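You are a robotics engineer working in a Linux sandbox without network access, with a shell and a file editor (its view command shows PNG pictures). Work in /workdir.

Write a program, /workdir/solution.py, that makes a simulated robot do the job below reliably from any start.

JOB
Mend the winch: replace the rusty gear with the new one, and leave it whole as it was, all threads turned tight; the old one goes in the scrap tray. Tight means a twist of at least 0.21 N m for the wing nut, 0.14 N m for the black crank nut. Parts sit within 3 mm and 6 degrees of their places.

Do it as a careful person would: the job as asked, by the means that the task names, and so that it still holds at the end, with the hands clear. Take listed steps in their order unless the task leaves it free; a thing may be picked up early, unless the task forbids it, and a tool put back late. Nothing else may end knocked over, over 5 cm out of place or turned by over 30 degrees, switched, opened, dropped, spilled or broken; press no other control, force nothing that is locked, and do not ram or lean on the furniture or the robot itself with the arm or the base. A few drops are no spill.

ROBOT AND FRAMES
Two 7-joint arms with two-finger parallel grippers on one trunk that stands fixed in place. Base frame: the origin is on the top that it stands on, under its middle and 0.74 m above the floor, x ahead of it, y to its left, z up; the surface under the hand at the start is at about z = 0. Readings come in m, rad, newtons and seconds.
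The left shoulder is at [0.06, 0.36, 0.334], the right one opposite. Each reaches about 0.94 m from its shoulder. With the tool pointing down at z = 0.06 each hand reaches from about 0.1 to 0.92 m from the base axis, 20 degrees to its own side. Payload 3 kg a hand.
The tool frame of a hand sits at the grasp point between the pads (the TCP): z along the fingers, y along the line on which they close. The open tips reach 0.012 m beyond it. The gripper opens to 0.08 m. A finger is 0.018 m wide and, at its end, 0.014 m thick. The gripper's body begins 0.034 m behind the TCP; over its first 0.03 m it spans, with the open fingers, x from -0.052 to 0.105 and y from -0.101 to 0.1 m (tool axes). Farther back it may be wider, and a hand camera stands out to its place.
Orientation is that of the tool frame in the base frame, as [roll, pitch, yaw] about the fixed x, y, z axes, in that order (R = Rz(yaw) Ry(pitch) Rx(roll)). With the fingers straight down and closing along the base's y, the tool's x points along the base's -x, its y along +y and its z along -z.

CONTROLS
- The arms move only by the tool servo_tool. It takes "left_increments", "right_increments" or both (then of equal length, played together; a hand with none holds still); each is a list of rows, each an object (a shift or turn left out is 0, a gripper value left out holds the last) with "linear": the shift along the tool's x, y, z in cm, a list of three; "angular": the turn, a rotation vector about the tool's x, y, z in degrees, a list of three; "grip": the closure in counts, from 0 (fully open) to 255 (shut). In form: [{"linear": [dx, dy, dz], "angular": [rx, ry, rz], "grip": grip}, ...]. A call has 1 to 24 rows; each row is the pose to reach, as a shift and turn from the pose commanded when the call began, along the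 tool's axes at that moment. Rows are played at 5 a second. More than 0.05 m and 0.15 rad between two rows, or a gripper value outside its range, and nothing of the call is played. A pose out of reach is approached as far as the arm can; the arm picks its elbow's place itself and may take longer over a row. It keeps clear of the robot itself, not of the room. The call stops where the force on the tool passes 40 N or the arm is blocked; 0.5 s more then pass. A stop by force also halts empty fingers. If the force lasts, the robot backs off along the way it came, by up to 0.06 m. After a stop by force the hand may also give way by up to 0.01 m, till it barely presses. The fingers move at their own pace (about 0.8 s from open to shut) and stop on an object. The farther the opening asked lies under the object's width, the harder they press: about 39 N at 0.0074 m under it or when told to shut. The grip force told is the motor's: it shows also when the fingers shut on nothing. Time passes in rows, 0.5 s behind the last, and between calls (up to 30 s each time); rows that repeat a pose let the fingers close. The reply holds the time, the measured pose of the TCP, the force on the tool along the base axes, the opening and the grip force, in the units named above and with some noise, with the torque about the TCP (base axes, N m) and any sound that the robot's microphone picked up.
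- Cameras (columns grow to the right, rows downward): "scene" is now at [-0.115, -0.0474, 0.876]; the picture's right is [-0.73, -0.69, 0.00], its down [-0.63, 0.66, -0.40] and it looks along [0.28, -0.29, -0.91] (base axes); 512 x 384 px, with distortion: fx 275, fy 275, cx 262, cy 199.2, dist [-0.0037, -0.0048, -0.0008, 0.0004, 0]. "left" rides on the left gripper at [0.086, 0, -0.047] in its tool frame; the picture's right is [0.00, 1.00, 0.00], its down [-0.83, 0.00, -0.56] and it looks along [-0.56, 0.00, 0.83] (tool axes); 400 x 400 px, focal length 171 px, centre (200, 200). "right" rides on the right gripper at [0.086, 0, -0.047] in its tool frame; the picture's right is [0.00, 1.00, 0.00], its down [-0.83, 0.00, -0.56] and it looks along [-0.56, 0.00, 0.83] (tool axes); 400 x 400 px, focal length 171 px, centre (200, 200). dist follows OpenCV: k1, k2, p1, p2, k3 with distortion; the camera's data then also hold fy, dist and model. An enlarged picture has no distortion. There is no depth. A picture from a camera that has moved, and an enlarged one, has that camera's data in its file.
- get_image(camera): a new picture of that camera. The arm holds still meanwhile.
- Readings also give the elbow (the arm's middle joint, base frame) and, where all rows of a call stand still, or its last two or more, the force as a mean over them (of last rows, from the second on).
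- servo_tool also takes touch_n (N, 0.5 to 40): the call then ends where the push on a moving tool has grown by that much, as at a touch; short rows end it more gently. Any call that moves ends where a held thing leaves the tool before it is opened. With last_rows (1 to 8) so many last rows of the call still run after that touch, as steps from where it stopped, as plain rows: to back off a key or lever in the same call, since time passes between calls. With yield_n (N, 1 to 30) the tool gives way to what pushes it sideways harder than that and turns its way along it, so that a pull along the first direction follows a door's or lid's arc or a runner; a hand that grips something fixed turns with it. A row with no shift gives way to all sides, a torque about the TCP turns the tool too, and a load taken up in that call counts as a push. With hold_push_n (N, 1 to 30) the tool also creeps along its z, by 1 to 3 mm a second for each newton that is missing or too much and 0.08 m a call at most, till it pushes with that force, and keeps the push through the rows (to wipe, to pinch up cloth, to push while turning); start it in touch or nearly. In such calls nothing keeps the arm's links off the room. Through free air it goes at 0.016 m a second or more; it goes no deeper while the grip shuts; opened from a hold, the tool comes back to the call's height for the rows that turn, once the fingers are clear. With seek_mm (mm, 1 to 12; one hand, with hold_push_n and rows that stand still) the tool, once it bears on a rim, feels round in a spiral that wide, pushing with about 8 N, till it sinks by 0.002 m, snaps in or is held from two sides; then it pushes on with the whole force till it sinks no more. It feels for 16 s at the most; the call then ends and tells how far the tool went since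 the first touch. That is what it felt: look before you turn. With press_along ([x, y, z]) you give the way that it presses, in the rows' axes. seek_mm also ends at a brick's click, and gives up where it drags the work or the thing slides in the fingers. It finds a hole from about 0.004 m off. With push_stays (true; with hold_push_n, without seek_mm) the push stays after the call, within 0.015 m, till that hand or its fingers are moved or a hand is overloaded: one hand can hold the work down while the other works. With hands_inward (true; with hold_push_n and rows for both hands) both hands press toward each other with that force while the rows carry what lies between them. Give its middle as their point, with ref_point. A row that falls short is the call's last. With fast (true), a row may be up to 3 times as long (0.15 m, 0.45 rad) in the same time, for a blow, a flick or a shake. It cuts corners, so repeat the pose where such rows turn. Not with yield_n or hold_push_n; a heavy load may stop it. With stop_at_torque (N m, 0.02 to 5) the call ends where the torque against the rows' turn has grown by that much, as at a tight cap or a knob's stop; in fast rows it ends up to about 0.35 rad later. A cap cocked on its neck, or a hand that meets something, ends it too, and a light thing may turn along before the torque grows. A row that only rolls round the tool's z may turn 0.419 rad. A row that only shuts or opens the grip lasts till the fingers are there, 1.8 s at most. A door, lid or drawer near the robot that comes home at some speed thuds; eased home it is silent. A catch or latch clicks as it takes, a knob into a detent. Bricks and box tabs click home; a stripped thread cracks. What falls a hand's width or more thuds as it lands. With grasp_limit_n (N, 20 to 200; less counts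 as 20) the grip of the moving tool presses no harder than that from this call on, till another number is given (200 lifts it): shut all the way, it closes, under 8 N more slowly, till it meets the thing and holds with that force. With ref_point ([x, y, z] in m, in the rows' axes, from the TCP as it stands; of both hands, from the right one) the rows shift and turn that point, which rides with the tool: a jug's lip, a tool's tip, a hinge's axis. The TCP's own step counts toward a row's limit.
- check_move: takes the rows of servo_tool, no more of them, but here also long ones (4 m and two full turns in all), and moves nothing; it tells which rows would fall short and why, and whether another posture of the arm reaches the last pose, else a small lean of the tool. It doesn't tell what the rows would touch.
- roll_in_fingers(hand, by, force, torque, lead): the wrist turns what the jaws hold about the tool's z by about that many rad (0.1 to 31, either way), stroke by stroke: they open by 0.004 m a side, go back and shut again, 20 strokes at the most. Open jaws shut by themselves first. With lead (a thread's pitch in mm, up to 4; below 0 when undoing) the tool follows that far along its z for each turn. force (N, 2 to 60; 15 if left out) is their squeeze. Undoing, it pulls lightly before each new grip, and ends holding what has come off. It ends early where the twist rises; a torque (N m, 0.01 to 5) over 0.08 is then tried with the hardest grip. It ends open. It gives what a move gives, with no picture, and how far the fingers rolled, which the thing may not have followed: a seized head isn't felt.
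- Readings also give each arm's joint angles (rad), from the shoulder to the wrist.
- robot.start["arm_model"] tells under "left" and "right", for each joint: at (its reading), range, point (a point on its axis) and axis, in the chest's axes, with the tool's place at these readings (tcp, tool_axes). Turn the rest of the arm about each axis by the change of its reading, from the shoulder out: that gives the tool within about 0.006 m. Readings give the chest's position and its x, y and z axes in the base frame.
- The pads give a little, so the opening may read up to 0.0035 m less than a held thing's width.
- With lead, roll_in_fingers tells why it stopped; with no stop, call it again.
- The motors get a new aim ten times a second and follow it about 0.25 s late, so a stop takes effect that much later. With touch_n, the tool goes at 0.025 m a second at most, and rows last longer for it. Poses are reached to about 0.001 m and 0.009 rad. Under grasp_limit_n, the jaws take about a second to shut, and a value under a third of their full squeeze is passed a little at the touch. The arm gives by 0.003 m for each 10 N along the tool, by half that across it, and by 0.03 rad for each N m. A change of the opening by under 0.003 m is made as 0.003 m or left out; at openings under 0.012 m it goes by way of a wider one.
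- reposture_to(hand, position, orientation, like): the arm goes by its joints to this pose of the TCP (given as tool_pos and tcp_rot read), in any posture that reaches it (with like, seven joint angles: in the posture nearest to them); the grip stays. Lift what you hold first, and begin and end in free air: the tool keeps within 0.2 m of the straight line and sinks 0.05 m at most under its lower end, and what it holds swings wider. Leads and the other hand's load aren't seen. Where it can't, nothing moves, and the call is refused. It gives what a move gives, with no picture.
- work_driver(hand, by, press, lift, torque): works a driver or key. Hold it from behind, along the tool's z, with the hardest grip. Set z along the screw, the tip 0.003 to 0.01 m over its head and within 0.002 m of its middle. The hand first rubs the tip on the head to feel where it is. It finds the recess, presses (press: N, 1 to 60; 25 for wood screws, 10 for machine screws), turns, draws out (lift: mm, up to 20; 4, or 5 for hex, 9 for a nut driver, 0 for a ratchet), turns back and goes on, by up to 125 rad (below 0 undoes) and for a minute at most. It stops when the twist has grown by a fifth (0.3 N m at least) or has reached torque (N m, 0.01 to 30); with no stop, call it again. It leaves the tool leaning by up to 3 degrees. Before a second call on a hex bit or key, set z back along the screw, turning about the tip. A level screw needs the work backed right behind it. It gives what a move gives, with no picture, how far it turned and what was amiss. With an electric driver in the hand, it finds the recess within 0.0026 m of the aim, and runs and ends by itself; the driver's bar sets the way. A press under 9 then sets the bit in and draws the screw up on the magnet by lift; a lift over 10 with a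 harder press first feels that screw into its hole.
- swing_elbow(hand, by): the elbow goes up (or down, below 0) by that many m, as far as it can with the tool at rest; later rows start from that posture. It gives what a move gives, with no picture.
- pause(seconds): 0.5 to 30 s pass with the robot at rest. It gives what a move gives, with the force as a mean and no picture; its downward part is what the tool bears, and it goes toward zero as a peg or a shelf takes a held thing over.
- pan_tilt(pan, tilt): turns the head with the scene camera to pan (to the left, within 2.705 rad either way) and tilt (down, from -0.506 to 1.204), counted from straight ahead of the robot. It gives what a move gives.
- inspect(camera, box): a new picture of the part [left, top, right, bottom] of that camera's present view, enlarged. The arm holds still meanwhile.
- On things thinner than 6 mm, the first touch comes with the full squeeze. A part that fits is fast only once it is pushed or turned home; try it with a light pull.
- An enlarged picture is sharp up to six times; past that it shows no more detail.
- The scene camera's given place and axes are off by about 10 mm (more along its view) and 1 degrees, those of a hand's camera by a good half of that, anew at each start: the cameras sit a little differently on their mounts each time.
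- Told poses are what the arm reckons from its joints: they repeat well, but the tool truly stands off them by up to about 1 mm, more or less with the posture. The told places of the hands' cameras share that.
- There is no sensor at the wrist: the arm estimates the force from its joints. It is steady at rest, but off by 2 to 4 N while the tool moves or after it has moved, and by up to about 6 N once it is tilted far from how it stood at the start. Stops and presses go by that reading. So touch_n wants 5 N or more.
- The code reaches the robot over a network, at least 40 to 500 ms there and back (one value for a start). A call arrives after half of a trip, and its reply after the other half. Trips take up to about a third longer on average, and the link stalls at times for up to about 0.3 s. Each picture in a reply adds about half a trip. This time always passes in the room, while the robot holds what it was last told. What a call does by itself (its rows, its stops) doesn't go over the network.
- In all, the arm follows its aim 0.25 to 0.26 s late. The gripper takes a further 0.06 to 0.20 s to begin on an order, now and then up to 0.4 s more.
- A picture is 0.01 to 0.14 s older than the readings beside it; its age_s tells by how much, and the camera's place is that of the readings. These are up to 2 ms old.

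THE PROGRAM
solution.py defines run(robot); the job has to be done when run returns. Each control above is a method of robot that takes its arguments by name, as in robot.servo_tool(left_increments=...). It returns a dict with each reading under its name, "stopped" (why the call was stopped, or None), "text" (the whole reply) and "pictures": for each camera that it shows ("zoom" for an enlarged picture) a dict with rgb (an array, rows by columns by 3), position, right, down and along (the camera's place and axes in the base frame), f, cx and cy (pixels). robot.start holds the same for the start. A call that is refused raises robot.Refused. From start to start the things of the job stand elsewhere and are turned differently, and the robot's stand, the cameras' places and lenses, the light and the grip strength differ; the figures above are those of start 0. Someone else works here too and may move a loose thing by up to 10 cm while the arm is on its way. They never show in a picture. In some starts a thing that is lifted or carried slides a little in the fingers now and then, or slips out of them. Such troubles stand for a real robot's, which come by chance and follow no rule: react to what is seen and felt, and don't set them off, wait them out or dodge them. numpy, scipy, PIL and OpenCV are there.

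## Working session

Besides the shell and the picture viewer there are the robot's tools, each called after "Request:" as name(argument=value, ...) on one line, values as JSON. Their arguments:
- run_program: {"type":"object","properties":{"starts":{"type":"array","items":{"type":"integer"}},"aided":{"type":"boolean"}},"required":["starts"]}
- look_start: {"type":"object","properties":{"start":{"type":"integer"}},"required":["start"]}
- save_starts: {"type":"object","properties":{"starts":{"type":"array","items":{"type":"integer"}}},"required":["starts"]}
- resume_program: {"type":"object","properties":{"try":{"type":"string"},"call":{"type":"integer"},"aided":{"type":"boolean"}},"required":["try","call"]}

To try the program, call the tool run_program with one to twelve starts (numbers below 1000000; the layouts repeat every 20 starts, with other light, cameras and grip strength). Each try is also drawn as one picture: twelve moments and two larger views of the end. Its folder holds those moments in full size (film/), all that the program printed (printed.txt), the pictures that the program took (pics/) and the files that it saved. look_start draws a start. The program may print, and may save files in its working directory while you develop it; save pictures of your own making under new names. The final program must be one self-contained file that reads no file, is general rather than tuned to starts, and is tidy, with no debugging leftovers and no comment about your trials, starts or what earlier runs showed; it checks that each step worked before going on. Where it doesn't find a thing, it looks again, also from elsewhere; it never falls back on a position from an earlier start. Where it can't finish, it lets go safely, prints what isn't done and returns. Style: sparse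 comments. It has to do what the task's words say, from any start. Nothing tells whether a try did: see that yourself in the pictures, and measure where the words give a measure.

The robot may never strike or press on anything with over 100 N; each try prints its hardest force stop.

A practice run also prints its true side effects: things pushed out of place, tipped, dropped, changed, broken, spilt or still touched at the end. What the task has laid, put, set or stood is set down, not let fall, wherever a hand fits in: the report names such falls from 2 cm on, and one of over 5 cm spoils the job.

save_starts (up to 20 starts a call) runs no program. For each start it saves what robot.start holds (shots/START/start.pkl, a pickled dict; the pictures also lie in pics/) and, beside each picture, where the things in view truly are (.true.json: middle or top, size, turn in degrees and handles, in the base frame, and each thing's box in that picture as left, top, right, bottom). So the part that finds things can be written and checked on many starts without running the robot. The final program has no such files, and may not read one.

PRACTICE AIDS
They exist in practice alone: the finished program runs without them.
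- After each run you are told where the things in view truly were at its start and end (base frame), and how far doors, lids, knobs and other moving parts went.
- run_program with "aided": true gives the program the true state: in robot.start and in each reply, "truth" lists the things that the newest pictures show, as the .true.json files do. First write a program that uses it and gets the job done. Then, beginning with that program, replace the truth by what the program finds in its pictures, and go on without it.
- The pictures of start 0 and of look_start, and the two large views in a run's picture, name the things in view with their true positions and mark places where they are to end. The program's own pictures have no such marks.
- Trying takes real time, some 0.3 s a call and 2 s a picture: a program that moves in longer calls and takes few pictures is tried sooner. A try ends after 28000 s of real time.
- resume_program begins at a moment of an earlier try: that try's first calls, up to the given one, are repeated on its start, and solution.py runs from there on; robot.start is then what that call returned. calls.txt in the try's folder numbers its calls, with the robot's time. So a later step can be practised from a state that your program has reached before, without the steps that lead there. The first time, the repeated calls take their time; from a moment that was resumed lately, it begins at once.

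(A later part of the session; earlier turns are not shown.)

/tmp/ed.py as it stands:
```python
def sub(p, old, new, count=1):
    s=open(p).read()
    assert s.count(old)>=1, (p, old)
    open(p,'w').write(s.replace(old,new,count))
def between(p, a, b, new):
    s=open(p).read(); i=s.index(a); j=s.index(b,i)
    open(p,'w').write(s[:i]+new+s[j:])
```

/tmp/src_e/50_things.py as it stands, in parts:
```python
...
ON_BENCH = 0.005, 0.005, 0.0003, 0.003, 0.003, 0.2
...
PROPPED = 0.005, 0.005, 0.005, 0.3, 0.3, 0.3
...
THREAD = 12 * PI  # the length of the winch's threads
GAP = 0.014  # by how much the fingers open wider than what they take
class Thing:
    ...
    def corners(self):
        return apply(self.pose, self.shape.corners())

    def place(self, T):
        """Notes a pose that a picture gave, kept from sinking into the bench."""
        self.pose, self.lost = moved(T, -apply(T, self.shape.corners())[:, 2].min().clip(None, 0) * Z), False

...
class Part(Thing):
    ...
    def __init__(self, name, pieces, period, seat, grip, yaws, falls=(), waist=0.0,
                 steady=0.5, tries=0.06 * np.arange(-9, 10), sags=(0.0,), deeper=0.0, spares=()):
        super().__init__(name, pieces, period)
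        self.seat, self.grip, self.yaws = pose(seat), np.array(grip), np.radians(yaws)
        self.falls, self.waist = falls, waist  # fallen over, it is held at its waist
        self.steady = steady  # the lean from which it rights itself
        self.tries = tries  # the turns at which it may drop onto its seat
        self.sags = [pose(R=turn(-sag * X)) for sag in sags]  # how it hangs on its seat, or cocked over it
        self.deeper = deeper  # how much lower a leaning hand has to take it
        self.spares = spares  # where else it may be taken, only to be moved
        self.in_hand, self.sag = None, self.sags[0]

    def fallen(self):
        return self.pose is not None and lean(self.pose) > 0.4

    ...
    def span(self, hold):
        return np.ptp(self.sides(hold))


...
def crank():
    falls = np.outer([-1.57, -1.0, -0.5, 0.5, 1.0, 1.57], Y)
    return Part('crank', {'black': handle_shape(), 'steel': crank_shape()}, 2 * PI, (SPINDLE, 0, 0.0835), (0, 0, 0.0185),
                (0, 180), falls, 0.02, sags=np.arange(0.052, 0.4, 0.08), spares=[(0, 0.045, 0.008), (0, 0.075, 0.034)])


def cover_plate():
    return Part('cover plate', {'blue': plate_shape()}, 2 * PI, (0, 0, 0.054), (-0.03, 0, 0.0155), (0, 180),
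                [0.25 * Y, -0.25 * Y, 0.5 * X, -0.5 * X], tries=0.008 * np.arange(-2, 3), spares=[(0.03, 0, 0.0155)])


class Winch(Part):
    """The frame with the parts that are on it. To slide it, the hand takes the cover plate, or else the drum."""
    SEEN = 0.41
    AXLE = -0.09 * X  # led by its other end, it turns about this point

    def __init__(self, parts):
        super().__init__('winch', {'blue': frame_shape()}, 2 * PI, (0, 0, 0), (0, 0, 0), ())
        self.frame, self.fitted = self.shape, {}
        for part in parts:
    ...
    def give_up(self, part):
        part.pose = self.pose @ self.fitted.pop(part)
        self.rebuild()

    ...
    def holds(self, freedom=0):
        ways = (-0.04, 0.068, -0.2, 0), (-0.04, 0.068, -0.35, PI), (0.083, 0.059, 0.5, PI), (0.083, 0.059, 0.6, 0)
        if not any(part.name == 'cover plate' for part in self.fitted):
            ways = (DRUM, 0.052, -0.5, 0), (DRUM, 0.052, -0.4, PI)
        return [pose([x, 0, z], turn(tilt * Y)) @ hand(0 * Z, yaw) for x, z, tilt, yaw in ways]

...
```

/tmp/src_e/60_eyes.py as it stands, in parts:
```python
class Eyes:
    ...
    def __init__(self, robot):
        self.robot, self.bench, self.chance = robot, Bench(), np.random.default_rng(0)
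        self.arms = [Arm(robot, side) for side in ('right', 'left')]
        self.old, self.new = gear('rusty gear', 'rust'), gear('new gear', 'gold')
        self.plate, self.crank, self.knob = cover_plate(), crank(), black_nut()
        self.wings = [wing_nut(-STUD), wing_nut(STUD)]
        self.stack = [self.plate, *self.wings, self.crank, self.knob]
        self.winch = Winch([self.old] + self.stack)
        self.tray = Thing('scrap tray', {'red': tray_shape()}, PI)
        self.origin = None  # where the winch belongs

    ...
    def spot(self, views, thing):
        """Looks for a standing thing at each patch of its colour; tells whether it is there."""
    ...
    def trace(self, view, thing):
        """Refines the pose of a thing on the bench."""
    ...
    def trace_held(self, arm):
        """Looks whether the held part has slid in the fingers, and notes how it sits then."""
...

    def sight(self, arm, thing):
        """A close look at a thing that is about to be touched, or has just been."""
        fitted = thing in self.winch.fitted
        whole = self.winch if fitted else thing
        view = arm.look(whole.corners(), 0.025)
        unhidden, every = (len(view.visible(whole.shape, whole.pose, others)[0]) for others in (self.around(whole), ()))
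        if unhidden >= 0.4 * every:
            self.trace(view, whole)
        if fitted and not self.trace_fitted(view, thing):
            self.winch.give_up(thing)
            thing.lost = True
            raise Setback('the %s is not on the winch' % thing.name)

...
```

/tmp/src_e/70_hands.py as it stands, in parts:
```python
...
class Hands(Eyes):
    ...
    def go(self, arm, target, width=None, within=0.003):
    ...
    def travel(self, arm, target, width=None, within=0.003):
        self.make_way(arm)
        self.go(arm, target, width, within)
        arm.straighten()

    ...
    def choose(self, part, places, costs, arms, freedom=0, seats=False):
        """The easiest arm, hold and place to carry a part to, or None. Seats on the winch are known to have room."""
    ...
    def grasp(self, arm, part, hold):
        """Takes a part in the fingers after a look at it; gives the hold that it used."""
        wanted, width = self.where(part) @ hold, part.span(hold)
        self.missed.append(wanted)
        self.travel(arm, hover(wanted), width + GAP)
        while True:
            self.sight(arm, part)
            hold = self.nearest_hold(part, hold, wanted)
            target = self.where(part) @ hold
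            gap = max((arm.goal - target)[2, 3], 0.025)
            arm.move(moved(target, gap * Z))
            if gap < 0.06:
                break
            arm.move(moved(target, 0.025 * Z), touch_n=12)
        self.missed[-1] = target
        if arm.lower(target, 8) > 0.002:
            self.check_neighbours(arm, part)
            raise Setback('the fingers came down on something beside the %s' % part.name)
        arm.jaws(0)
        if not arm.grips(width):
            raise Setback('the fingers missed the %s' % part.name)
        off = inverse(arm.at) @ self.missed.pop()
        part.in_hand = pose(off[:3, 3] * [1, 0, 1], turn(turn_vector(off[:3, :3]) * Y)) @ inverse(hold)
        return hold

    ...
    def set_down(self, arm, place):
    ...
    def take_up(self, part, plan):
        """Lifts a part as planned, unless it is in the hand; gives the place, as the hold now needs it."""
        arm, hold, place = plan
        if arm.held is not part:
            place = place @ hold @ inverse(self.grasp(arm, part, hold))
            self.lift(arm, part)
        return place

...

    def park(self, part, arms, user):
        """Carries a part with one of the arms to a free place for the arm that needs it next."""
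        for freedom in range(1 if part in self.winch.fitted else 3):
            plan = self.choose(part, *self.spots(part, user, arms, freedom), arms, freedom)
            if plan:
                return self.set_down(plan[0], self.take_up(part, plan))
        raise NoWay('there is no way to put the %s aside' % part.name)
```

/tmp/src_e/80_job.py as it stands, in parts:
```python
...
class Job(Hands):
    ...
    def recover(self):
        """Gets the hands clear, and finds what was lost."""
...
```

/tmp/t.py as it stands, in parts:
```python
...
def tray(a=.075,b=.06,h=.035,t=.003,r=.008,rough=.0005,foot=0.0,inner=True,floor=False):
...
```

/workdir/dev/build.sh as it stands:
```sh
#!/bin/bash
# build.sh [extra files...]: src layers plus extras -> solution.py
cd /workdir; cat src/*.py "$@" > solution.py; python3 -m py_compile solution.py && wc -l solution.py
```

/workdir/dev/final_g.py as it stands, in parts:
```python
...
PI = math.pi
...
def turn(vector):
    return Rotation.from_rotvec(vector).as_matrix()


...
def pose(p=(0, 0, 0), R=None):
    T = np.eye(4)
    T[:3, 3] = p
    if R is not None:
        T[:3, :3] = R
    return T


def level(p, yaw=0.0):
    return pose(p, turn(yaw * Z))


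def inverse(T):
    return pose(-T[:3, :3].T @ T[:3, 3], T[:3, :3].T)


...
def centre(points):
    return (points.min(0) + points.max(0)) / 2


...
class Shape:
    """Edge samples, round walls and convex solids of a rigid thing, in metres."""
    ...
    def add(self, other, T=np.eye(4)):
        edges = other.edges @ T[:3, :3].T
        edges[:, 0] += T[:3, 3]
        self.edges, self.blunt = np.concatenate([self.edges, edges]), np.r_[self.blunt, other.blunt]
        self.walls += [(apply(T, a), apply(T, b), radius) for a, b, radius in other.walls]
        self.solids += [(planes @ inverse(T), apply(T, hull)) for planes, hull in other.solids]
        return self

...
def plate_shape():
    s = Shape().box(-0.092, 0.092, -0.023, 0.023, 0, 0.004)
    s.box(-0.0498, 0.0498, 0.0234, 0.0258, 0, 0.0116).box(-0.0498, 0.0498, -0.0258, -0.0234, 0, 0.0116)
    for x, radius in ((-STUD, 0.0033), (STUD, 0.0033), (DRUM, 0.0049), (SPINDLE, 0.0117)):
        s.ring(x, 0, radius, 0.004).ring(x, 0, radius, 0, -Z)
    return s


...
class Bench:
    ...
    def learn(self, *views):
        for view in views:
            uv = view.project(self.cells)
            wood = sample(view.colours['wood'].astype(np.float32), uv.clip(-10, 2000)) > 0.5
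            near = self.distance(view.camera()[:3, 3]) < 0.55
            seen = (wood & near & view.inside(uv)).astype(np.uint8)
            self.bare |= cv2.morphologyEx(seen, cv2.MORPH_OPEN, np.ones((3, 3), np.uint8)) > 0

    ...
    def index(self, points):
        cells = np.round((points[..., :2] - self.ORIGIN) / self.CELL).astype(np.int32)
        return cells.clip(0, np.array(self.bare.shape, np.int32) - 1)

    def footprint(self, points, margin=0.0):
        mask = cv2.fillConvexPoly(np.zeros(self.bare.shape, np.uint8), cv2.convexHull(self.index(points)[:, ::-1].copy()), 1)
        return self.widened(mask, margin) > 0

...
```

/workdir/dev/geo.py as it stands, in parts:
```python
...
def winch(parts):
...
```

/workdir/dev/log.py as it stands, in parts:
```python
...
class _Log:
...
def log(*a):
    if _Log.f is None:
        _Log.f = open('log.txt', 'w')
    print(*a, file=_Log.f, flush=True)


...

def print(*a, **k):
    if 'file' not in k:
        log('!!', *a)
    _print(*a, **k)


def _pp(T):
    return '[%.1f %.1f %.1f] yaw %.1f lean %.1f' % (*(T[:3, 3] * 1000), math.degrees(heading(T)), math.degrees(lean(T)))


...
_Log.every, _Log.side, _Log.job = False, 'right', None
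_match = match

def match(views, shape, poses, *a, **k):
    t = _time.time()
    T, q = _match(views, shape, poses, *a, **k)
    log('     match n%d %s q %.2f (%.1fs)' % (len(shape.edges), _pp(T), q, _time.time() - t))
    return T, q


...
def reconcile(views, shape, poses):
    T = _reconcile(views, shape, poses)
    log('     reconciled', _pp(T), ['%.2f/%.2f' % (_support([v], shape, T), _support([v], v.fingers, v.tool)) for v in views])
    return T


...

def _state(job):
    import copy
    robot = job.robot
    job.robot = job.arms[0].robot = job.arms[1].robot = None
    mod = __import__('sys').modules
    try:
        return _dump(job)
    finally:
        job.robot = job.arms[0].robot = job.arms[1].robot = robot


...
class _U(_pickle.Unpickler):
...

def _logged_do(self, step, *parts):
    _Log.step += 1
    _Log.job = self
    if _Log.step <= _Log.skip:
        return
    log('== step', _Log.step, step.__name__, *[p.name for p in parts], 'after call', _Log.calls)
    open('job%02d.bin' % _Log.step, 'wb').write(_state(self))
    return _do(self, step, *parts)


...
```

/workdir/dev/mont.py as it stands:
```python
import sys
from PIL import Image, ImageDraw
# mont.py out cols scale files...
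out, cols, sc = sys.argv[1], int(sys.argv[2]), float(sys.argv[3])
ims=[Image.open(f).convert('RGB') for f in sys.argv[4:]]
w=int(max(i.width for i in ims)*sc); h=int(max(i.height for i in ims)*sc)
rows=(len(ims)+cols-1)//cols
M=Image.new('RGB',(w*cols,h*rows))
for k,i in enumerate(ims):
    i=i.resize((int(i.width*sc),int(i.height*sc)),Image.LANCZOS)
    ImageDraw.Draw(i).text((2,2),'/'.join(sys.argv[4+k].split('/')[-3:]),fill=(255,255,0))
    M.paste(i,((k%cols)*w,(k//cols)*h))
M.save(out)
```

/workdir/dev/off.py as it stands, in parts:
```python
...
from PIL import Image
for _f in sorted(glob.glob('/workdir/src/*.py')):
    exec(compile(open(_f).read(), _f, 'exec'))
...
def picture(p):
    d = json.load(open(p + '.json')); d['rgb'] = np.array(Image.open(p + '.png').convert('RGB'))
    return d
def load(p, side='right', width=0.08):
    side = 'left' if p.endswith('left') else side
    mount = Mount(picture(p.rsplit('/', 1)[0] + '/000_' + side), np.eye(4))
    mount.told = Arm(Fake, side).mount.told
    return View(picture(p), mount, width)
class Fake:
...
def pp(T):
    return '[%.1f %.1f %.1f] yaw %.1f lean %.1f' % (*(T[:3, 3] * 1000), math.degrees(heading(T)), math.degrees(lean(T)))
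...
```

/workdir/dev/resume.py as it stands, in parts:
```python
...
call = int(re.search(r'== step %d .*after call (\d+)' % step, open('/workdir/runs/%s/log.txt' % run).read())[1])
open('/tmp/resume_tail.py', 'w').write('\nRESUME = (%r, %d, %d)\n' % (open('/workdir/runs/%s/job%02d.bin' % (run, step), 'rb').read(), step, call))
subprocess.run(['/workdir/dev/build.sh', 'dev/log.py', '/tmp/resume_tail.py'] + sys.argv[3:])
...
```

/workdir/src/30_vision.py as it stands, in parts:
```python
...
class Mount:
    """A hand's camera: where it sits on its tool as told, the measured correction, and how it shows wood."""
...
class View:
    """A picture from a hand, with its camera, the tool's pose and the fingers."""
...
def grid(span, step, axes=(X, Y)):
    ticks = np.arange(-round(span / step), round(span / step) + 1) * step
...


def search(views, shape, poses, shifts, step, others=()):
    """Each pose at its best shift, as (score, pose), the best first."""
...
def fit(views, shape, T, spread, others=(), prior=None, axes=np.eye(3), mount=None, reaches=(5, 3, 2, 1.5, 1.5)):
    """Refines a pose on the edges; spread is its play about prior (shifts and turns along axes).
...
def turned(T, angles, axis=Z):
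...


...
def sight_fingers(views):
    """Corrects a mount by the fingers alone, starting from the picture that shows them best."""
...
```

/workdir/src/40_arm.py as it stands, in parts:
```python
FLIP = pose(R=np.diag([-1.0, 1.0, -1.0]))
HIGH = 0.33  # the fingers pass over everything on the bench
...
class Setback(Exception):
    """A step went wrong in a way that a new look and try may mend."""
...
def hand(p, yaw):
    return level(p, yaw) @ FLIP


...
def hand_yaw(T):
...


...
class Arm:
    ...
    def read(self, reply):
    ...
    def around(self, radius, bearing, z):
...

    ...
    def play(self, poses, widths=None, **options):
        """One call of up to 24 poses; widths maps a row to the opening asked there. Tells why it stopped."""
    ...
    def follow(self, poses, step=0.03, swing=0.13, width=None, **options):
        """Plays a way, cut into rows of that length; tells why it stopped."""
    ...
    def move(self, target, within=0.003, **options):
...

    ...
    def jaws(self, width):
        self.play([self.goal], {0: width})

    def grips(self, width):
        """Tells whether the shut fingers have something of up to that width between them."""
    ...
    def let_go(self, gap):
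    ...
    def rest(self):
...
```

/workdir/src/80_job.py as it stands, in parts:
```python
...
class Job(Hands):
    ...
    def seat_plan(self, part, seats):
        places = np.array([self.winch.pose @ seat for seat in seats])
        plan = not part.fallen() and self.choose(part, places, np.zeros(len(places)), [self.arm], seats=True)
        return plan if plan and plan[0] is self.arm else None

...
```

View /tmp/m.png

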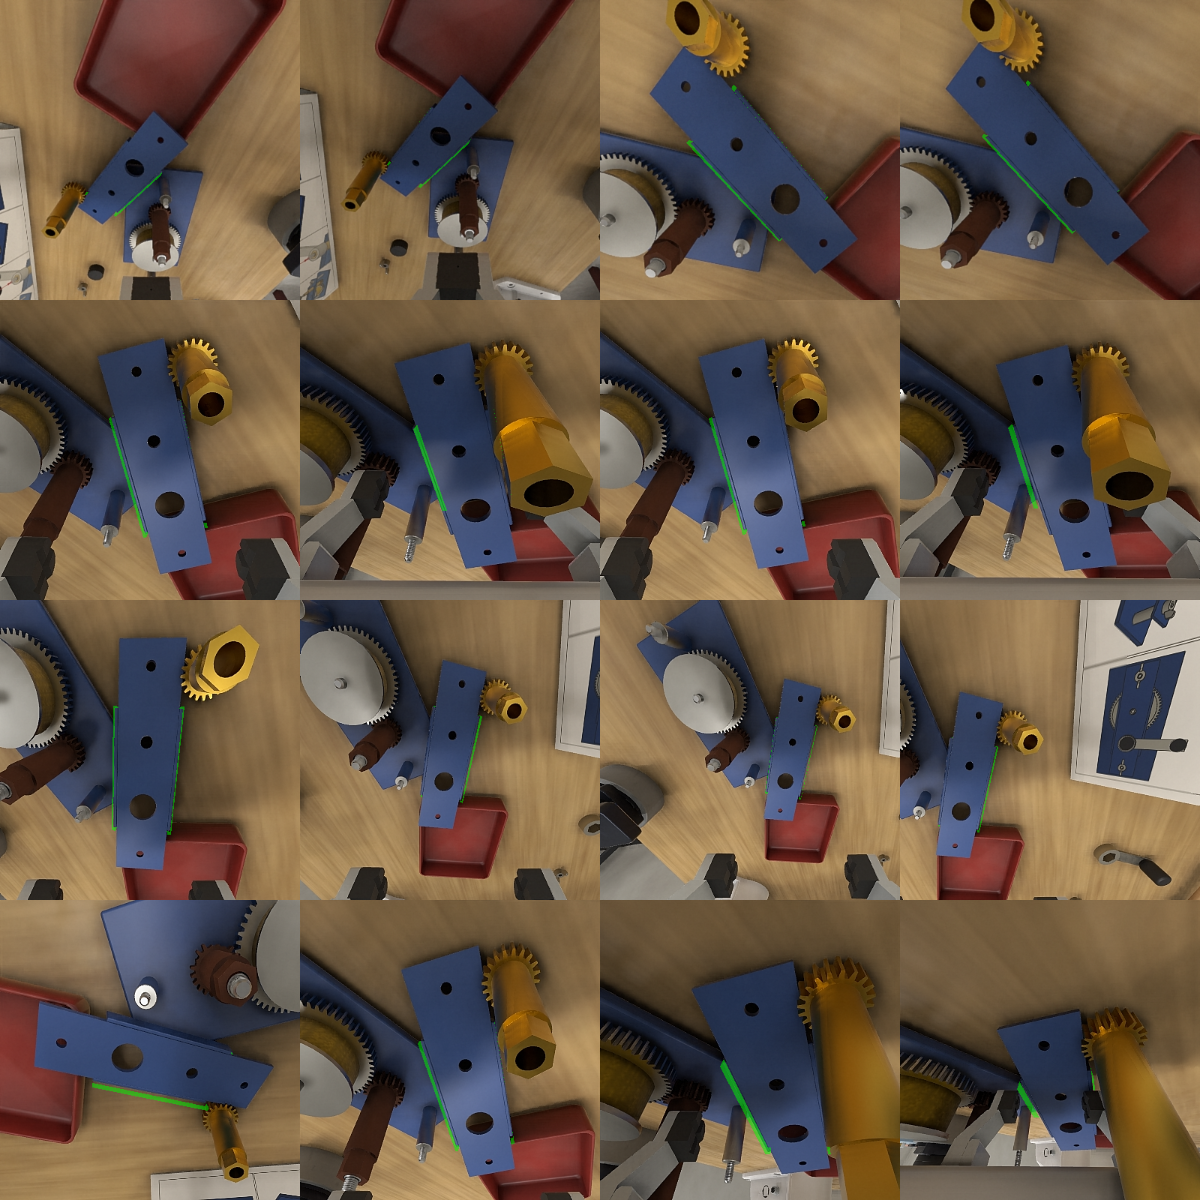

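```bash
cd /workdir && rm -rf /tmp/src_g && cp -r src /tmp/src_g && cat > /tmp/e1.py <<'E'
exec(open('/tmp/ed.py').read())
A,T,E,H,J=('/workdir/src/'+n for n in ('40_arm.py','50_things.py','60_eyes.py','70_hands.py','80_job.py'))
sub(A,"        self.play([self.goal], {0: width})\n","        return self.play([self.goal], {0: width})\n")
sub(H,"""        arm.jaws(0)
        if not arm.grips(width):""","""        if arm.jaws(0) or not arm.grips(width):""")
between(T,"def cover_plate():","class Winch(Part):",'''class Plate(Part):
    """The cover plate. Lying upside down, it counts as an upright part with its ribs below."""
    OVERTURN = pose(0.0116 * Z, turn(PI * X))

    def __init__(self):
        super().__init__('cover plate', {'blue': plate_shape()}, 2 * PI, (0, 0, 0.054), (-0.03, 0, 0.0155), (0, 180),
                         [0.25 * Y, -0.25 * Y, 0.5 * X, -0.5 * X], tries=0.008 * np.arange(-2, 3), spares=[(0.03, 0, 0.0155)])

    def reverse(self):
        return Shape().add(self.shape, self.OVERTURN)

    def overturn(self):
        self.shape, self.upside_down = self.reverse(), not self.upside_down


''')
sub(T,"        self.in_hand, self.sag = None, self.sags[0]\n","        self.in_hand, self.sag, self.upside_down = None, self.sags[0], False\n")
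sub(T,"if not any(part.name == 'cover plate' for part in self.fitted):","if not any(isinstance(part, Plate) for part in self.fitted):")
sub(E,"cover_plate(), crank()","Plate(), crank()")
sub(E,"    def sight(self, arm, thing):",'''    def check_side(self, view, plate):
        """Looks whether the plate's ribs point the way they were thought to."""
        shifts, others = grid(0.009, 0.001, (X, Y, Z)), self.around(plate)
        (_, quality), (T, better) = (match([view], shape, [plate.pose], shifts, 0.001, PROPPED, others)
                                     for shape in (plate.shape, plate.reverse()))
        if better > max(0.55, quality + 0.08):
            plate.overturn()
            plate.place(T)
            raise Setback('the %s lies the other way up' % plate.name)

    def sight(self, arm, thing):''')
sub(E,"""        if unhidden >= 0.4 * every:
""","""        if whole is self.plate and whole.stray:
            self.check_side(view, whole)
        if unhidden >= 0.4 * every:
""")
sub(H,"    def park(self, part, arms, user):",'''    def turn_over(self, giver, plate):
        """Holds the plate up on edge, and takes it from behind with the other hand, which it gives."""
        taker, = (arm for arm in self.arms if arm is not giver)
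        held, back = inverse(plate.in_hand), pose(-0.12 * Z)
        places = turned(pose([0.48, 0, HIGH + 0.08], turn(giver.sign * PI / 2 * X)), np.arange(12) * PI / 6, Y)
        holds = [hand(math.copysign(0.03, -held[0, 3]) * X + 0.013 * Z, yaw) for yaw in plate.yaws]
        options = [(place @ held, place @ plate.OVERTURN @ hold, hold) for place in places for hold in holds]
        offer, _, hold = min(options, key=lambda option: giver.roll(option[0]) ** 2 + taker.roll(option[1]) ** 2)
        self.travel(giver, offer)
        self.trace_held(giver)
        target = giver.at @ plate.in_hand @ plate.OVERTURN @ hold
        self.go(taker, target @ back, plate.span(hold) + GAP)
        if taker.follow([target], 0.005, touch_n=10) or taker.jaws(0) or not taker.grips(plate.span(hold)):
            taker.let_go(GAP)
            taker.move(target @ back, 0.01)
            raise Setback('the other hand missed the %s' % plate.name)
        giver.let_go(GAP)
        plate.overturn()
        taker.held, plate.in_hand, plate.stray = plate, inverse(hold), True
        giver.move(giver.goal @ back, 0.01)
        return taker

    def park(self, part, arms, user):''')
sub(H,"""                return self.set_down(plan[0], self.take_up(part, plan))
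""","""                arm, place = plan[0], self.take_up(part, plan)
                return self.park(part, [self.turn_over(arm, part)], user) if part.upside_down else self.set_down(arm, place)
""")
sub(J,"plan = not part.fallen() and self.choose(part, places, np.zeros(len(places)), [self.arm], seats=True)\n",
      "upright = not (part.fallen() or part.upside_down)\n        plan = upright and self.choose(part, places, np.zeros(len(places)), [self.arm], seats=True)\n")
E
python /tmp/e1.py && grep -n "cover_plate" src/*.py dev/log.py | cut -c1-80; sed -i 's/cover_plate()/Plate()/; s/'"'"'CapNut'"'"', '"'"'Winch'"'"')/'"'"'CapNut'"'"', '"'"'Winch'"'"', '"'"'Plate'"'"')/' dev/log.py
cat > /tmp/t_flip3.py <<'E'
exec(open('/workdir/dev/off.py').read())
import sys,re
def mount_of(R, side):
    m = Mount(picture(R+'000_'+side), np.eye(4)); m.told = Arm(Fake, side).mount.told
    vs=[View(picture(p[:-4]), m, 0.08) for p in sorted(glob.glob(R+'0*_%s.png'%side))[:3]]
    sight_fingers(vs)
    return m
def both(v,plate,T,others=()):
    sh=grid(0.009,0.001,(X,Y,Z))
    return [match([v],s,[T],sh,0.001,PROPPED,others) for s in (plate.shape,plate.reverse())]
R='/workdir/runs/118_start613/pics/'
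ms={s:mount_of(R,s) for s in ('left','right')}
job=Job(Fake)
job.winch.pose=level([0.211,0.073,0],math.radians(-81))
for p in job.stack: job.winch.give_up(p); p.pose=None
job.new.pose=level([0.347,0.048,0],0); job.tray.pose=level([0.262,-0.137,0],math.radians(72))
plate=job.plate
plate.pose=T0=level([0.278,0.0035,0.0228],math.radians(-114.3))@pose(R=turn(-0.24*Y))
for n in '337 342 354 358 368 373 383 388 393 396 400 404'.split():
    v=View(picture(R+n+'_zoom'), ms['left' if int(n)>=354 else 'right'], 0.066)
    t=time.time(); a,b=both(v,plate,T0,job.around(plate))
    print(n,'%.2f %.2f diff %.2f'%(a[1],b[1],b[1]-a[1]),pp(a[0]),pp(b[0]),'%.1fs'%(time.time()-t),flush=True)
n=len(plate.shape.edges)
for run in sorted(glob.glob('/workdir/runs/114_start*'))[:8]+['/workdir/runs/093_start367']:
    R=run+'/pics/'
    zs=sorted(glob.glob(R+'*_zoom.png'),key=lambda p:int(p.split('/')[-1].split('_')[0]))
    if not zs: continue
    ms={s:mount_of(R,s) for s in ('left','right')}
    k=-1; out=[]; done=set(); w=0.066
    for line in open(run+'/log.txt'):
        m=re.search(r' w ([\d.]+) q3',line)
        if m: w=float(m[1])/1000
        m=re.search(r'inspect camer=(\w+)',line)
        if m: k+=1; side=m[1]
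        m=re.search(r'match n%d \[(\S+) (\S+) (\S+)\] yaw (\S+) lean (\S+) q (\S+)'%n,line)
        if m and float(m[6])>0.5 and float(m[5])<1 and k not in done and k<len(zs):
            done.add(k)
            T=level(np.array([float(x) for x in m.groups()[:3]])/1000,math.radians(float(m[4])))
            a,b=both(View(picture(zs[k][:-4]),ms[side],w),plate,T)
            out.append('%+.2f'%(b[1]-a[1]))
    print(run[-12:],*out,flush=True)
E
timeout 550 python /tmp/t_flip3.py; python - <<'E'
import pickle,glob
s=pickle.load(open(sorted(glob.glob('/workdir/shots/*/start.pkl'))[0],'rb'))
print(s['arm_model']['right']['range'],s['arm_model']['left']['range'])
E
```

```text
dev/log.py:195:    for a, b in zip([self.old, self.new] + self.stack, [gear('rus
337 0.62 0.64 diff 0.02 [278.7 0.4 26.2] yaw -114.5 lean 14.9 [277.5 -1.2 19.3] yaw -114.4 lean 14.6 0.2s
342 0.73 0.81 diff 0.08 [279.1 3.7 25.2] yaw -114.5 lean 14.5 [277.4 2.5 17.7] yaw -114.6 lean 14.8 0.2s
354 0.68 0.75 diff 0.07 [277.9 3.3 24.2] yaw -114.1 lean 12.8 [277.0 1.8 16.1] yaw -114.2 lean 13.7 0.2s
358 0.65 0.79 diff 0.14 [278.0 3.4 24.5] yaw -114.6 lean 11.8 [276.8 2.0 16.3] yaw -114.7 lean 12.2 0.2s
368 0.71 0.75 diff 0.03 [278.3 3.7 24.1] yaw -114.2 lean 13.2 [277.4 2.2 16.4] yaw -114.1 lean 13.4 0.2s
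373 0.65 0.77 diff 0.11 [277.9 3.2 24.1] yaw -114.8 lean 13.3 [276.8 1.9 16.9] yaw -114.7 lean 13.5 0.2s
383 0.61 0.86 diff 0.25 [278.1 3.5 24.6] yaw -113.9 lean 13.3 [276.5 2.4 17.3] yaw -115.0 lean 14.9 0.2s
388 0.64 0.70 diff 0.06 [278.7 3.4 25.0] yaw -113.6 lean 13.1 [277.8 1.7 16.9] yaw -114.1 lean 12.9 0.2s
393 0.63 0.70 diff 0.07 [278.7 3.4 24.8] yaw -113.5 lean 12.8 [277.7 1.6 16.6] yaw -113.8 lean 13.4 0.2s
396 0.57 0.65 diff 0.08 [277.0 1.4 24.6] yaw -113.7 lean 13.2 [276.3 -0.2 17.1] yaw -114.4 lean 13.4 0.2s
400 0.70 0.88 diff 0.18 [278.3 3.7 23.9] yaw -114.0 lean 13.0 [277.0 2.5 16.6] yaw -114.9 lean 14.3 0.2s
404 0.42 0.74 diff 0.32 [277.9 2.3 22.7] yaw -114.1 lean 12.9 [276.8 2.2 16.8] yaw -114.8 lean 14.2 0.2s
114_start505 -0.09 -0.01 -0.39 -0.06 -0.36 -0.01
114_start545 -0.04 -0.25 -0.40 -0.10 -0.43 -0.06
114_start550 -0.07 -0.19 -0.22 -0.08 -0.30 -0.04
114_start551 -0.12 -0.37 -0.46 -0.09 -0.47 -0.31
114_start554 -0.14 -0.05 -0.40 -0.06 -0.43 -0.03
114_start555 -0.13 -0.25 -0.36 -0.16 -0.39 -0.09
114_start556 -0.21 -0.07 -0.11 -0.15 -0.13 -0.05
114_start558 -0.20 -0.16 -0.09 -0.21 -0.10 -0.15
[[-2.86234, 2.86234], [-1.72788, 1.72788], [-2.86234, 2.86234], [0.10472, 3.03687], [-2.86234, 2.86234], [-0.57596, 3.12414], [-3.64774, 2.07694]] [[-2.86234, 2.86234], [-1.72788, 1.72788], [-2.86234, 2.86234], [0.10472, 3.03687], [-2.86234, 2.86234], [-0.57596, 3.12414], [-3.64774, 2.07694]]
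```

```bash
cd /workdir && cat > /tmp/e2.py <<'E'
exec(open('/tmp/ed.py').read())
A,T,E,H,J=('/workdir/src/'+n for n in ('40_arm.py','50_things.py','60_eyes.py','70_hands.py','80_job.py'))
sub(E,"quality + 0.08):\n            plate","quality + 0.06):\n            plate")
between(H,"    def turn_over(self","        self.trace_held(giver)",'''    def turn_over(self, giver, plate):
        """Holds the plate up on end and takes it from behind with the other arm; gives that arm."""
        taker = next(arm for arm in self.arms if arm is not giver)
        held, back = inverse(plate.in_hand), pose(-0.12 * Z)
        yaw, quarter = PI * round(hand_yaw(held) / PI), giver.sign * PI / 2
        hold = hand([math.copysign(0.03, -held[0, 3]), 0, 0.013], yaw)
        self.travel(giver, pose([0.45, 0, 0.48], turn(quarter * X) @ turn((quarter - yaw) * Z)) @ held)
''')
E
python /tmp/e2.py; cat > /tmp/mk613.py <<'E'
exec(open('/workdir/dev/off.py').read())
exec(open('/workdir/dev/log.py').read().split('_match = match')[0].replace("def print(","def _unused("))
src=open('/workdir/dev/log.py').read()
exec(src[src.index('def _state'):src.index('def _logged_do')])
R='/workdir/runs/118_start613/pics/'
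Fake.start=pickle.load(open('/workdir/shots/613/start.pkl','rb'))
job=Job(Fake)
views=[]
for arm in job.arms:
    vs=[View(picture(p[:-4]), arm.mount, 0.08) for p in sorted(glob.glob(R+'0*_%s.png'%arm.side))]
    sight_fingers(vs[1:3]+vs[:1]); job.bench.learn(*vs[1:3]); job.bench.learn(vs[3]); views+=vs[1:]
for thing in (job.winch,job.new,job.tray):
    print(job.spot(views,thing),pp(thing.pose)); job.bench.bare|=job.bench.footprint(thing.corners(),0.02)
job.origin=job.winch.pose
for arm in job.arms:
    fit([v for v in views if v.mount is arm.mount], job.winch.shape, job.origin, ON_BENCH, mount=arm.mount)
job.arm=arm=job.arms[0]
job.winch.pose=level([0.211,0.073,0],math.radians(-81))
vs=[View(picture(R+n+'_zoom'),arm.mount,0.08) for n in ('078','082','085')]
try:
    for v in vs: job.trace(v,job.winch)
    T=reconcile(vs,job.winch.shape,[fit([v],job.winch.shape,job.winch.pose,(0.01,0.01,0.01,0.03,0.03,0.2)) for v in vs])
    arm.mount.error[:3]+=T[2,3]*arm.mount.told[2,:3]; print('cal',pp(T))
except Setback as e: print(e)
job.winch.pose,job.winch.lost=level([0.211,0.073,0],math.radians(-81)),False
for p in job.stack: job.winch.give_up(p)
def at(p,x,y,d):
    T=level([x,y,0],math.radians(d)); p.pose=T@pose(-centre(p.shape.corners())*[1,1,0])
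at(job.new,0.347,0.048,-91); at(job.crank,0.499,-0.178,-119); at(job.wings[0],0.31,0.28,-60); at(job.wings[1],0.431,-0.279,-120); at(job.knob,0.29,0.221,0)
job.plate.pose=level([0.278,0.0035,0.0228],math.radians(-114.3))@pose(R=turn(-0.24*Y)); job.plate.stray=True
for n in job.wings+[job.knob]: n.undone=THREAD
open('/tmp/resume_tail.py','w').write('''
RESUME = (%r, 8, 362)


def _resumed_init(self, robot):
    import io, zlib
    self.__dict__.update(_U(io.BytesIO(zlib.decompress(RESUME[0]))).load().__dict__)
    self.robot = self.arms[0].robot = self.arms[1].robot = robot
    _Log.skip, _Log.calls, _Log.job = RESUME[1] - 1, RESUME[2], self
    for arm in self.arms:
        arm.rest()
    self.recover()
''' % _state(job))
E
cat > /tmp/x_stop.py <<'E'

_steps = Job.steps
Job.steps = lambda self: _steps(self)[:LAST]
_to = Job.turn_over
def _turn_over(self, giver, plate):
    log('   > turn_over', giver.side, _pp(inverse(plate.in_hand) @ FLIP))
    return _to(self, giver, plate)
Job.turn_over = _turn_over
_lg = Arm.let_go
def _let_go(self, gap):
    if self.at[2, 3] > 0.35:
        for c in ('scene', 'left', 'right'):
            self.robot.get_image(camera=c)
    return _lg(self, gap)
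Arm.let_go = _let_go
LAST = 8
E
```

```text
(no output)
```

Request:
save_starts(starts=[613])

```text
shots/613: start.pkl, pics/000_scene.true.json, pics/000_right.true.json, pics/000_left.true.json
```

```bash
cd /workdir && python /tmp/mk613.py && dev/build.sh dev/log.py /tmp/resume_tail.py /tmp/x_stop.py
```

```text
True [214.0 86.0 -0.0] yaw -80.8 lean 0.0
True [340.5 51.6 0.0] yaw 34.0 lean 0.0
True [261.9 -138.8 -0.0] yaw 72.4 lean 0.0
cal [212.2 73.2 -0.6] yaw -80.7 lean 0.1
2382 solution.py
```

Request:
resume_program(try="118_start613", call=362, aided=true)

```text
start 613: the program ran to its end; ended at 843 s after 60 calls; force stops 1, the hardest at 40 N; side effects: none; picture: runs/121_start613/film.png
truly, at the start (base frame, m): winch frame middle [0.213, 0.085, 0.055], turned -80.0 degrees; new gear middle [0.339, 0.052, 0.044], turned -90.0 degrees; winch cover plate middle [0.213, 0.085, 0.06], turned -80.0 degrees; winch crank middle [0.253, 0.062, 0.106], turned -80.0 degrees; black crank nut middle [0.218, 0.056, 0.108], turned -80.0 degrees; winch scrap top [0.262, -0.136, 0.004], turned 72.0 degrees; leaflet middle [0.501, 0.188, 0.133], turned -89.0 degrees; oil can middle [0.63, 0.58, 0.093], turned -75.0 degrees; wire brush middle [0.62, -0.32, 0.02], turned -98.0 degrees
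truly, at the end (base frame, m): winch frame middle [0.211, 0.073, 0.055], turned -81.0 degrees; new gear middle [0.349, 0.047, 0.044], turned -91.0 degrees; winch cover plate middle [0.51, -0.36, 0.006], turned 30.0 degrees; winch crank middle [0.499, -0.178, 0.024], turned -119.0 degrees; wing nut middle [0.431, -0.279, 0.01], turned -120.0 degrees; black crank nut middle [0.29, 0.221, 0.008], turned -178.0 degrees; rusty gear middle [0.216, 0.044, 0.056], turned -80.0 degrees; winch scrap top [0.262, -0.138, 0.004], turned 72.0 degrees; wire brush middle [0.62, -0.32, 0.02], turned -98.0 degrees; scrap tray middle [0.262, -0.138, 0.018], turned 72.0 degrees; leaflet middle [0.501, 0.188, 0.133], turned -89.0 degrees; oil can middle [0.63, 0.58, 0.093], turned -75.0 degrees
Trying again: the cover plate lies the other way up
The winch is mended.
steps 8
```

```bash
cd /workdir && cut -c1-210 runs/120_start613/log.txt | head -170
```

```text
cut: runs/120_start613/log.txt: No such file or directory
```

```bash
cd /workdir && cut -c1-190 runs/121_start613/log.txt | grep -v " T \(wing\|black\|rusty\|scrap\|winch fr\|winch cr\)" | head -120; P=runs/121_start613/pics; ls $P | grep png | tr '\n' ' '; python dev/mont.py /tmp/m.png 3 1.0 $(ls $P/*.png | tail -6)
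```

```text
   > recover
  #365 servo_tool left_=1 t758 [292.2 33.3 33.0] yaw -129.4 lean 14.7 f[ 2. -1.  3.] tq -0.17 w 56.2 q3 0.43 q7 -1.96 q2 0.35 ey 0.24
  #366 servo_tool left_=5 t759 [291.9 33.2 155.0] yaw -129.3 lean 14.7 f[ 1. -1.  2.] tq -0.24 w 56.6 q3 0.42 q7 -1.82 q2 -0.09 ey 0.31
  #367 servo_tool left_=2 t760 [292.0 33.7 154.1] yaw -129.2 lean 0.0 f[ 0. -0.  2.] tq -0.23 w 56.6 q3 0.52 q7 -1.38 q2 -0.10 ey 0.31
== step 8 take_off cover plate after call 367
   > park cover plate  right
   > choose cover plate    
     plan None
   > choose cover plate    
     plan None
   > choose cover plate    
     plan ('left', '[-30.0 -0.0 15.5] yaw -15.0 lean 0.0', '[590.0 -180.0 0.0] yaw -90.0 lean 0.0')
   > grasp left cover plate 
  #368 servo_tool left_=4 t763 [292.5 33.0 134.4] yaw -129.5 lean 13.6 f[ 1. -2.  4.] tq -0.03 w 71.4 q3 0.46 q7 -1.90 q2 -0.04 ey 0.30
  #370 inspect camer=left box=[79, 49, 291, 261]
        T new gear [0.349, 0.047, 0.044] y-91.0 t0 z0.0
        T winch cover plate [0.285, -0.002, 0.02] y-114.0 t166 z-0.008
     match n1074 [285.6 -0.8 22.4] yaw -113.6 lean 13.9 q 0.69 (0.1s)
     match n1074 [284.6 -2.3 15.1] yaw -114.5 lean 13.6 q 0.88 (0.1s)
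!! Trying again: the cover plate lies the other way up
   > recover
  #371 servo_tool left_=1 t766 [292.6 33.1 134.4] yaw -129.4 lean 13.5 f[ 1. -2.  4.] tq -0.03 w 77.2 q3 0.46 q7 -1.89 q2 -0.04 ey 0.30
  #372 servo_tool left_=1 t767 [291.3 33.8 155.0] yaw -129.4 lean 13.5 f[-0. -1.  2.] tq -0.27 w 77.2 q3 0.46 q7 -1.86 q2 -0.12 ey 0.31
  #373 servo_tool left_=2 t768 [292.0 33.5 155.2] yaw -129.2 lean 0.3 f[ 2. -2.  3.] tq -0.09 w 77.2 q3 0.57 q7 -1.40 q2 -0.11 ey 0.31
   > park cover plate  right
   > choose cover plate    
     plan None
   > choose cover plate    
     plan None
   > choose cover plate    
  #374 check_move left_=22 every row is in reach
     plan ('left', '[31.0 0.0 17.6] yaw 0.0 lean 17.2', '[390.0 -160.0 0.0] yaw -90.0 lean 0.0')
   > grasp left cover plate 
  #375 servo_tool left_=5 t772 [275.5 -27.8 135.9] yaw -114.8 lean 4.5 f[ 1. -1.  2.] tq -0.06 w 65.5 q3 0.61 q7 -0.82 q2 0.11 ey 0.27
  #377 inspect camer=left box=[85, 21, 328, 264]
     match n1074 [284.2 -2.3 15.5] yaw -114.6 lean 13.7 q 0.87 (0.1s)
     match n1074 [285.4 -1.0 22.7] yaw -114.7 lean 13.9 q 0.77 (0.1s)
     match n1074 [284.2 -2.3 15.3] yaw -114.6 lean 13.7 q 0.86 (0.3s)
  #378 servo_tool left_=1 t774 [275.3 -27.0 135.6] yaw -114.8 lean 4.8 f[ 1. -3.  1.] tq 0.00 w 65.5 q3 0.61 q7 -0.83 q2 0.11 ey 0.27
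  #379 servo_tool left_=9 touch=12 t778 [275.4 -27.1 64.9] yaw -114.9 lean 4.9 f[ 1. -1.  1.] tq 0.02 w 65.5 q3 0.48 q7 -0.64 q2 0.33 ey 0.24
  #381 inspect camer=left box=[36, 0, 373, 337]
     match n1074 [284.0 -2.6 15.4] yaw -114.6 lean 13.5 q 0.83 (0.2s)
     match n1074 [285.1 -1.4 22.9] yaw -114.8 lean 14.0 q 0.68 (0.1s)
     match n1074 [284.0 -2.6 15.4] yaw -114.6 lean 13.5 q 0.83 (0.3s)
  #382 servo_tool left_=1 t780 [275.3 -28.6 65.0] yaw -114.9 lean 5.3 f[ 1. -0.  1.] tq -0.15 w 65.5 q3 0.48 q7 -0.64 q2 0.33 ey 0.24
  #383 servo_tool left_=8 touch=8 t782 [275.5 -28.4 40.7] yaw -114.8 lean 5.5 f[ 2. -1.  6.] tq 0.10 w 65.1 q3 0.42 q7 -0.59 q2 0.41 ey 0.23
  #384 servo_tool left_=1 t784 [274.5 -28.2 39.3] yaw -115.0 lean 5.2 f[ 1. -1.  2.] tq -0.02 w 51.9 q3 0.42 q7 -0.58 q2 0.41 ey 0.23
   > lift left cover plate
  #385 servo_tool left_=21 touch=12 t789 [274.8 -27.7 140.5] yaw -114.9 lean 5.2 f[-1.  0. -1.] tq -0.31 w 51.9 q3 0.62 q7 -0.84 q2 0.10 ey 0.28
        SLID? winch cover plate [0.4 0.2 1.2] tilt 166 vs 13.5
   > turn_over left [31.9 -0.0 17.3] yaw -0.0 lean 16.9
  #386 servo_tool left_=4 t790 [274.8 -27.0 242.7] yaw -114.9 lean 5.2 f[ 2. -1. -2.] tq -0.24 w 51.9 q3 0.62 q7 -1.02 q2 -0.18 ey 0.31
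        SLID? winch cover plate [0.7 0.  0.4] tilt 166 vs 13.5
  #387 servo_tool left_=3 t792 [317.9 -15.6 310.1] yaw -108.3 lean 15.4 f[ 1. -1. -2.] tq -0.19 w 51.9 q3 0.41 q7 -1.31 q2 -0.33 ey 0.34
        SLID? winch cover plate [0.7 0.3 0.2] tilt 148 vs 32.3
  #388 servo_tool left_=3 t793 [362.4 -3.1 377.6] yaw -101.5 lean 34.7 f[ 2. -0. -1.] tq -0.23 w 51.9 q3 0.21 q7 -1.51 q2 -0.39 ey 0.37
        SLID? winch cover plate [-0.4 -0.5  0.9] tilt 128 vs 51.6
  #389 servo_tool left_=3 t794 [406.0 8.1 444.8] yaw -95.7 lean 54.1 f[ 2. -1. -0.] tq -0.38 w 51.9 q3 0.05 q7 -1.68 q2 -0.42 ey 0.38
        SLID? winch cover plate [0.4 0.4 1. ] tilt 109 vs 71.0
  #390 servo_tool left_=3 t795 [449.4 19.7 511.4] yaw -89.8 lean 73.2 f[-1.  0.  1.] tq -0.03 w 51.9 q3 -0.07 q7 -1.83 q2 -0.41 ey 0.39
   > trace_held left
  #392 inspect camer=left box=[16, 0, 390, 374]
        T winch cover plate [0.449, 0.008, 0.479] y82.0 t90 z0.387
     nominal q 0.70 [449.6 2.0 479.4] yaw -90.0 lean 90.0
     match n1074 [449.6 1.7 479.2] yaw -90.0 lean 89.8 q 0.73 (0.1s)
     match n1074 [449.6 1.7 479.2] yaw -90.0 lean 89.8 q 0.73 (0.4s)
     match n1074 [449.6 1.7 479.2] yaw -90.0 lean 89.8 q 0.73 (0.2s)
     hold [31.9 -0.0 17.3] yaw -0.0 lean 16.9 slid False change [0. 0. 0.] [0. 0. 0.] world [449.5 2.4 479.6] yaw -89.9 lean 90.2
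  #393 servo_tool right=4 t798 [417.2 -339.0 329.2] yaw 51.6 lean 22.5 f[-1. -1. -2.] tq -0.04 w 0.0 q3 -0.35 q7 -0.95 q2 -0.78 ey -0.44
  #394 swing_elbow hand=right by=0.2 t799 [417.1 -339.1 329.0] yaw 51.4 lean 22.5 f[-1. -2. -1.] tq -0.08 w 0.0 q3 -0.27 q7 -1.01 q2 -0.76 ey -0.42
  #395 servo_tool right=4 t801 [428.0 -265.7 329.3] yaw 65.8 lean 45.0 f[-1.  0. -3.] tq -0.16 w 0.0 q3 -0.55 q7 -1.42 q2 -0.79 ey -0.49
  #396 swing_elbow hand=right by=0.2 t802 [427.9 -265.7 329.3] yaw 65.7 lean 44.9 f[-1. -0. -2.] tq -0.12 w 0.0 q3 -0.13 q7 -1.70 q2 -0.68 ey -0.39
  #397 servo_tool right=4 t804 [438.9 -192.4 350.3] yaw 78.9 lean 67.3 f[-1. -1. -3.] tq -0.11 w 0.0 q3 -0.34 q7 -2.12 q2 -0.53 ey -0.42
  #398 servo_tool right=5 t805 [449.5 -119.1 450.6] yaw 90.0 lean 89.8 f[-0. -0. -3.] tq -0.01 w 65.1 q3 -0.42 q7 -2.19 q2 -0.42 ey -0.42
  #399 servo_tool right=24 touch=10 t810 [449.7 1.6 449.7] yaw 90.0 lean 89.8 f[-0.  0. -4.] tq -0.23 w 65.1 q3 -0.25 q7 -2.25 q2 -0.28 ey -0.38
  #400 servo_tool right=1 t812 [449.6 1.5 449.7] yaw 89.9 lean 89.9 f[-1.  0. -4.] tq -0.12 w 51.9 q3 -0.25 q7 -2.25 q2 -0.28 ey -0.38
  #401 get_image camer=scene
        T winch cover plate [0.45, 0.008, 0.479] y90.0 t90 z0.387
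  #402 get_image camer=left
  #403 get_image camer=right
  #404 servo_tool left_=1 t814 [449.6 19.7 511.9] yaw -89.9 lean 73.2 f[-1.  1.  4.] tq 0.09 w 65.5 q3 -0.07 q7 -1.83 q2 -0.41 ey 0.39
  #405 servo_tool left_=5 t815 [448.8 135.5 546.3] yaw -90.1 lean 73.3 f[ 1. -2.  3.] tq -0.07 w 65.5 q3 -0.24 q7 -1.77 q2 -0.55 ey 0.42
   > park cover plate  right
   > choose cover plate    
     plan ('right', '[-30.0 0.0 13.0] yaw 0.0 lean 0.0', '[510.0 -360.0 0.0] yaw 30.1 lean 0.0')
   > set_down right 
  #406 servo_tool left_=4 t817 [436.0 203.8 448.7] yaw -78.7 lean 54.9 f[ 1. -2.  4.] tq -0.05 w 65.5 q3 -0.15 q7 -1.67 q2 -0.68 ey 0.41
  #407 servo_tool left_=4 t819 [422.3 272.5 352.5] yaw -65.8 lean 37.0 f[3. 2. 4.] tq -0.07 w 65.5 q3 -0.02 q7 -1.52 q2 -0.72 ey 0.37
  #408 servo_tool left_=4 t820 [409.1 341.5 329.3] yaw -51.6 lean 18.4 f[ 1. -1.  2.] tq -0.21 w 65.5 q3 0.12 q7 -1.21 q2 -0.74 ey 0.32
  #409 servo_tool left_=4 t821 [395.9 409.5 330.1] yaw -36.2 lean 0.1 f[ 4. -2.  1.] tq -0.26 w 65.5 q3 0.24 q7 -0.92 q2 -0.68 ey 0.29
  #410 servo_tool right=6 t823 [458.1 -93.5 328.5] yaw 77.1 lean 67.5 f[ 0. -0. -2.] tq -0.09 w 51.9 q3 -0.21 q7 -2.24 q2 -0.33 ey -0.39
  #411 servo_tool right=8 t825 [466.8 -186.7 207.2] yaw 62.6 lean 44.6 f[-1. -1. -1.] tq 0.08 w 51.9 q3 -0.17 q7 -2.19 q2 -0.17 ey -0.36
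  #412 servo_tool right=16 t830 [475.3 -281.1 86.5] yaw 46.7 lean 22.5 f[ 1. -2. -3.] tq 0.03 w 51.9 q3 -0.18 q7 -2.09 q2 0.20 ey -0.31
  #413 servo_tool right=10 t832 [483.6 -375.2 41.1] yaw 30.0 lean 0.2 f[ 0. -1. -1.] tq -0.01 w 51.9 q3 -0.61 q7 -1.15 q2 0.43 ey -0.27
        SLID? winch cover plate [-0.5 -0.   0.8] tilt 3 vs 0.2
  #414 swing_elbow hand=right by=0.2 t834 [484.1 -375.5 41.4] yaw 29.9 lean 0.2 f[ 2. -1. -2.] tq -0.03 w 51.9 q3 -0.49 q7 -1.06 q2 0.39 ey -0.29
        T winch cover plate [0.51, -0.361, 0.033] y30.0 t3 z0.023
   > trace_held right
  #416 inspect camer=right box=[75, 111, 331, 367]
        T winch cover plate [0.51, -0.36, 0.033] y30.0 t3 z0.022
     nominal q 0.32 [510.1 -360.4 28.2] yaw 30.0 lean 0.4
     match n1074 [510.1 -360.5 27.7] yaw 30.1 lean 3.0 q 0.84 (0.1s)
     match n1074 [510.1 -360.5 27.7] yaw 30.1 lean 3.0 q 0.84 (0.4s)
     match n1074 [510.1 -360.5 27.7] yaw 30.1 lean 3.0 q 0.84 (0.2s)
     hold [-30.6 0.2 12.0] yaw -0.1 lean 2.9 slid True change [-0.64 -0.16 -0.97] [-0.02  2.94 -0.07] world [510.1 -360.5 27.7] yaw 30.1 lean 3.1
  #417 servo_tool right=1 t836 [483.7 -375.2 39.7] yaw 30.1 lean 2.8 f[ 1. -0. -1.] tq -0.04 w 51.9 q3 -0.40 q7 -1.17 q2 0.38 ey -0.30
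  #418 servo_tool right=11 touch=6 t839 [483.6 -375.1 12.7] yaw 30.1 lean 2.8 f[-0. -1.  2.] tq 0.04 w 51.9 q3 -0.28 q7 -1.27 q2 0.46 ey -0.30 STOP row 10 (right hand): touch; line
        T winch cover plate [0.51, -0.36, 0.006] y30.0 t0 z0.0
  #419 servo_tool right=1 t841 [483.6 -375.1 12.7] yaw 30.1 lean 2.8 f[ 1. -2.  1.] tq 0.01 w 65.9 q3 -0.28 q7 -1.27 q2 0.46 ey -0.30
  #420 servo_tool right=1 t842 [483.4 -374.9 42.5] yaw 30.0 lean 2.8 f[ 0. -0. -2.] tq -0.04 w 65.9 q3 -0.40 q7 -1.15 q2 0.37 ey -0.30
  #422 inspect camer=right box=[83, 91, 320, 328]
     match n1074 [510.2 -359.9 0.5] yaw 30.1 lean 0.2 q 0.93 (0.2s)
     match n1074 [510.2 -359.9 -7.1] yaw 30.1 lean 0.1 q 0.87 (0.1s)
     match n1074 [510.4 -359.8 0.1] yaw 30.1 lean 0.0 q 0.87 (0.3s)
!! The winch is mended.
!! steps 8
417_zoom.png 424_zoom.png 428_zoom.png 440_zoom.png 449_scene.png 450_left.png 451_right.png 464_zoom.png 470_zoom.png 
```

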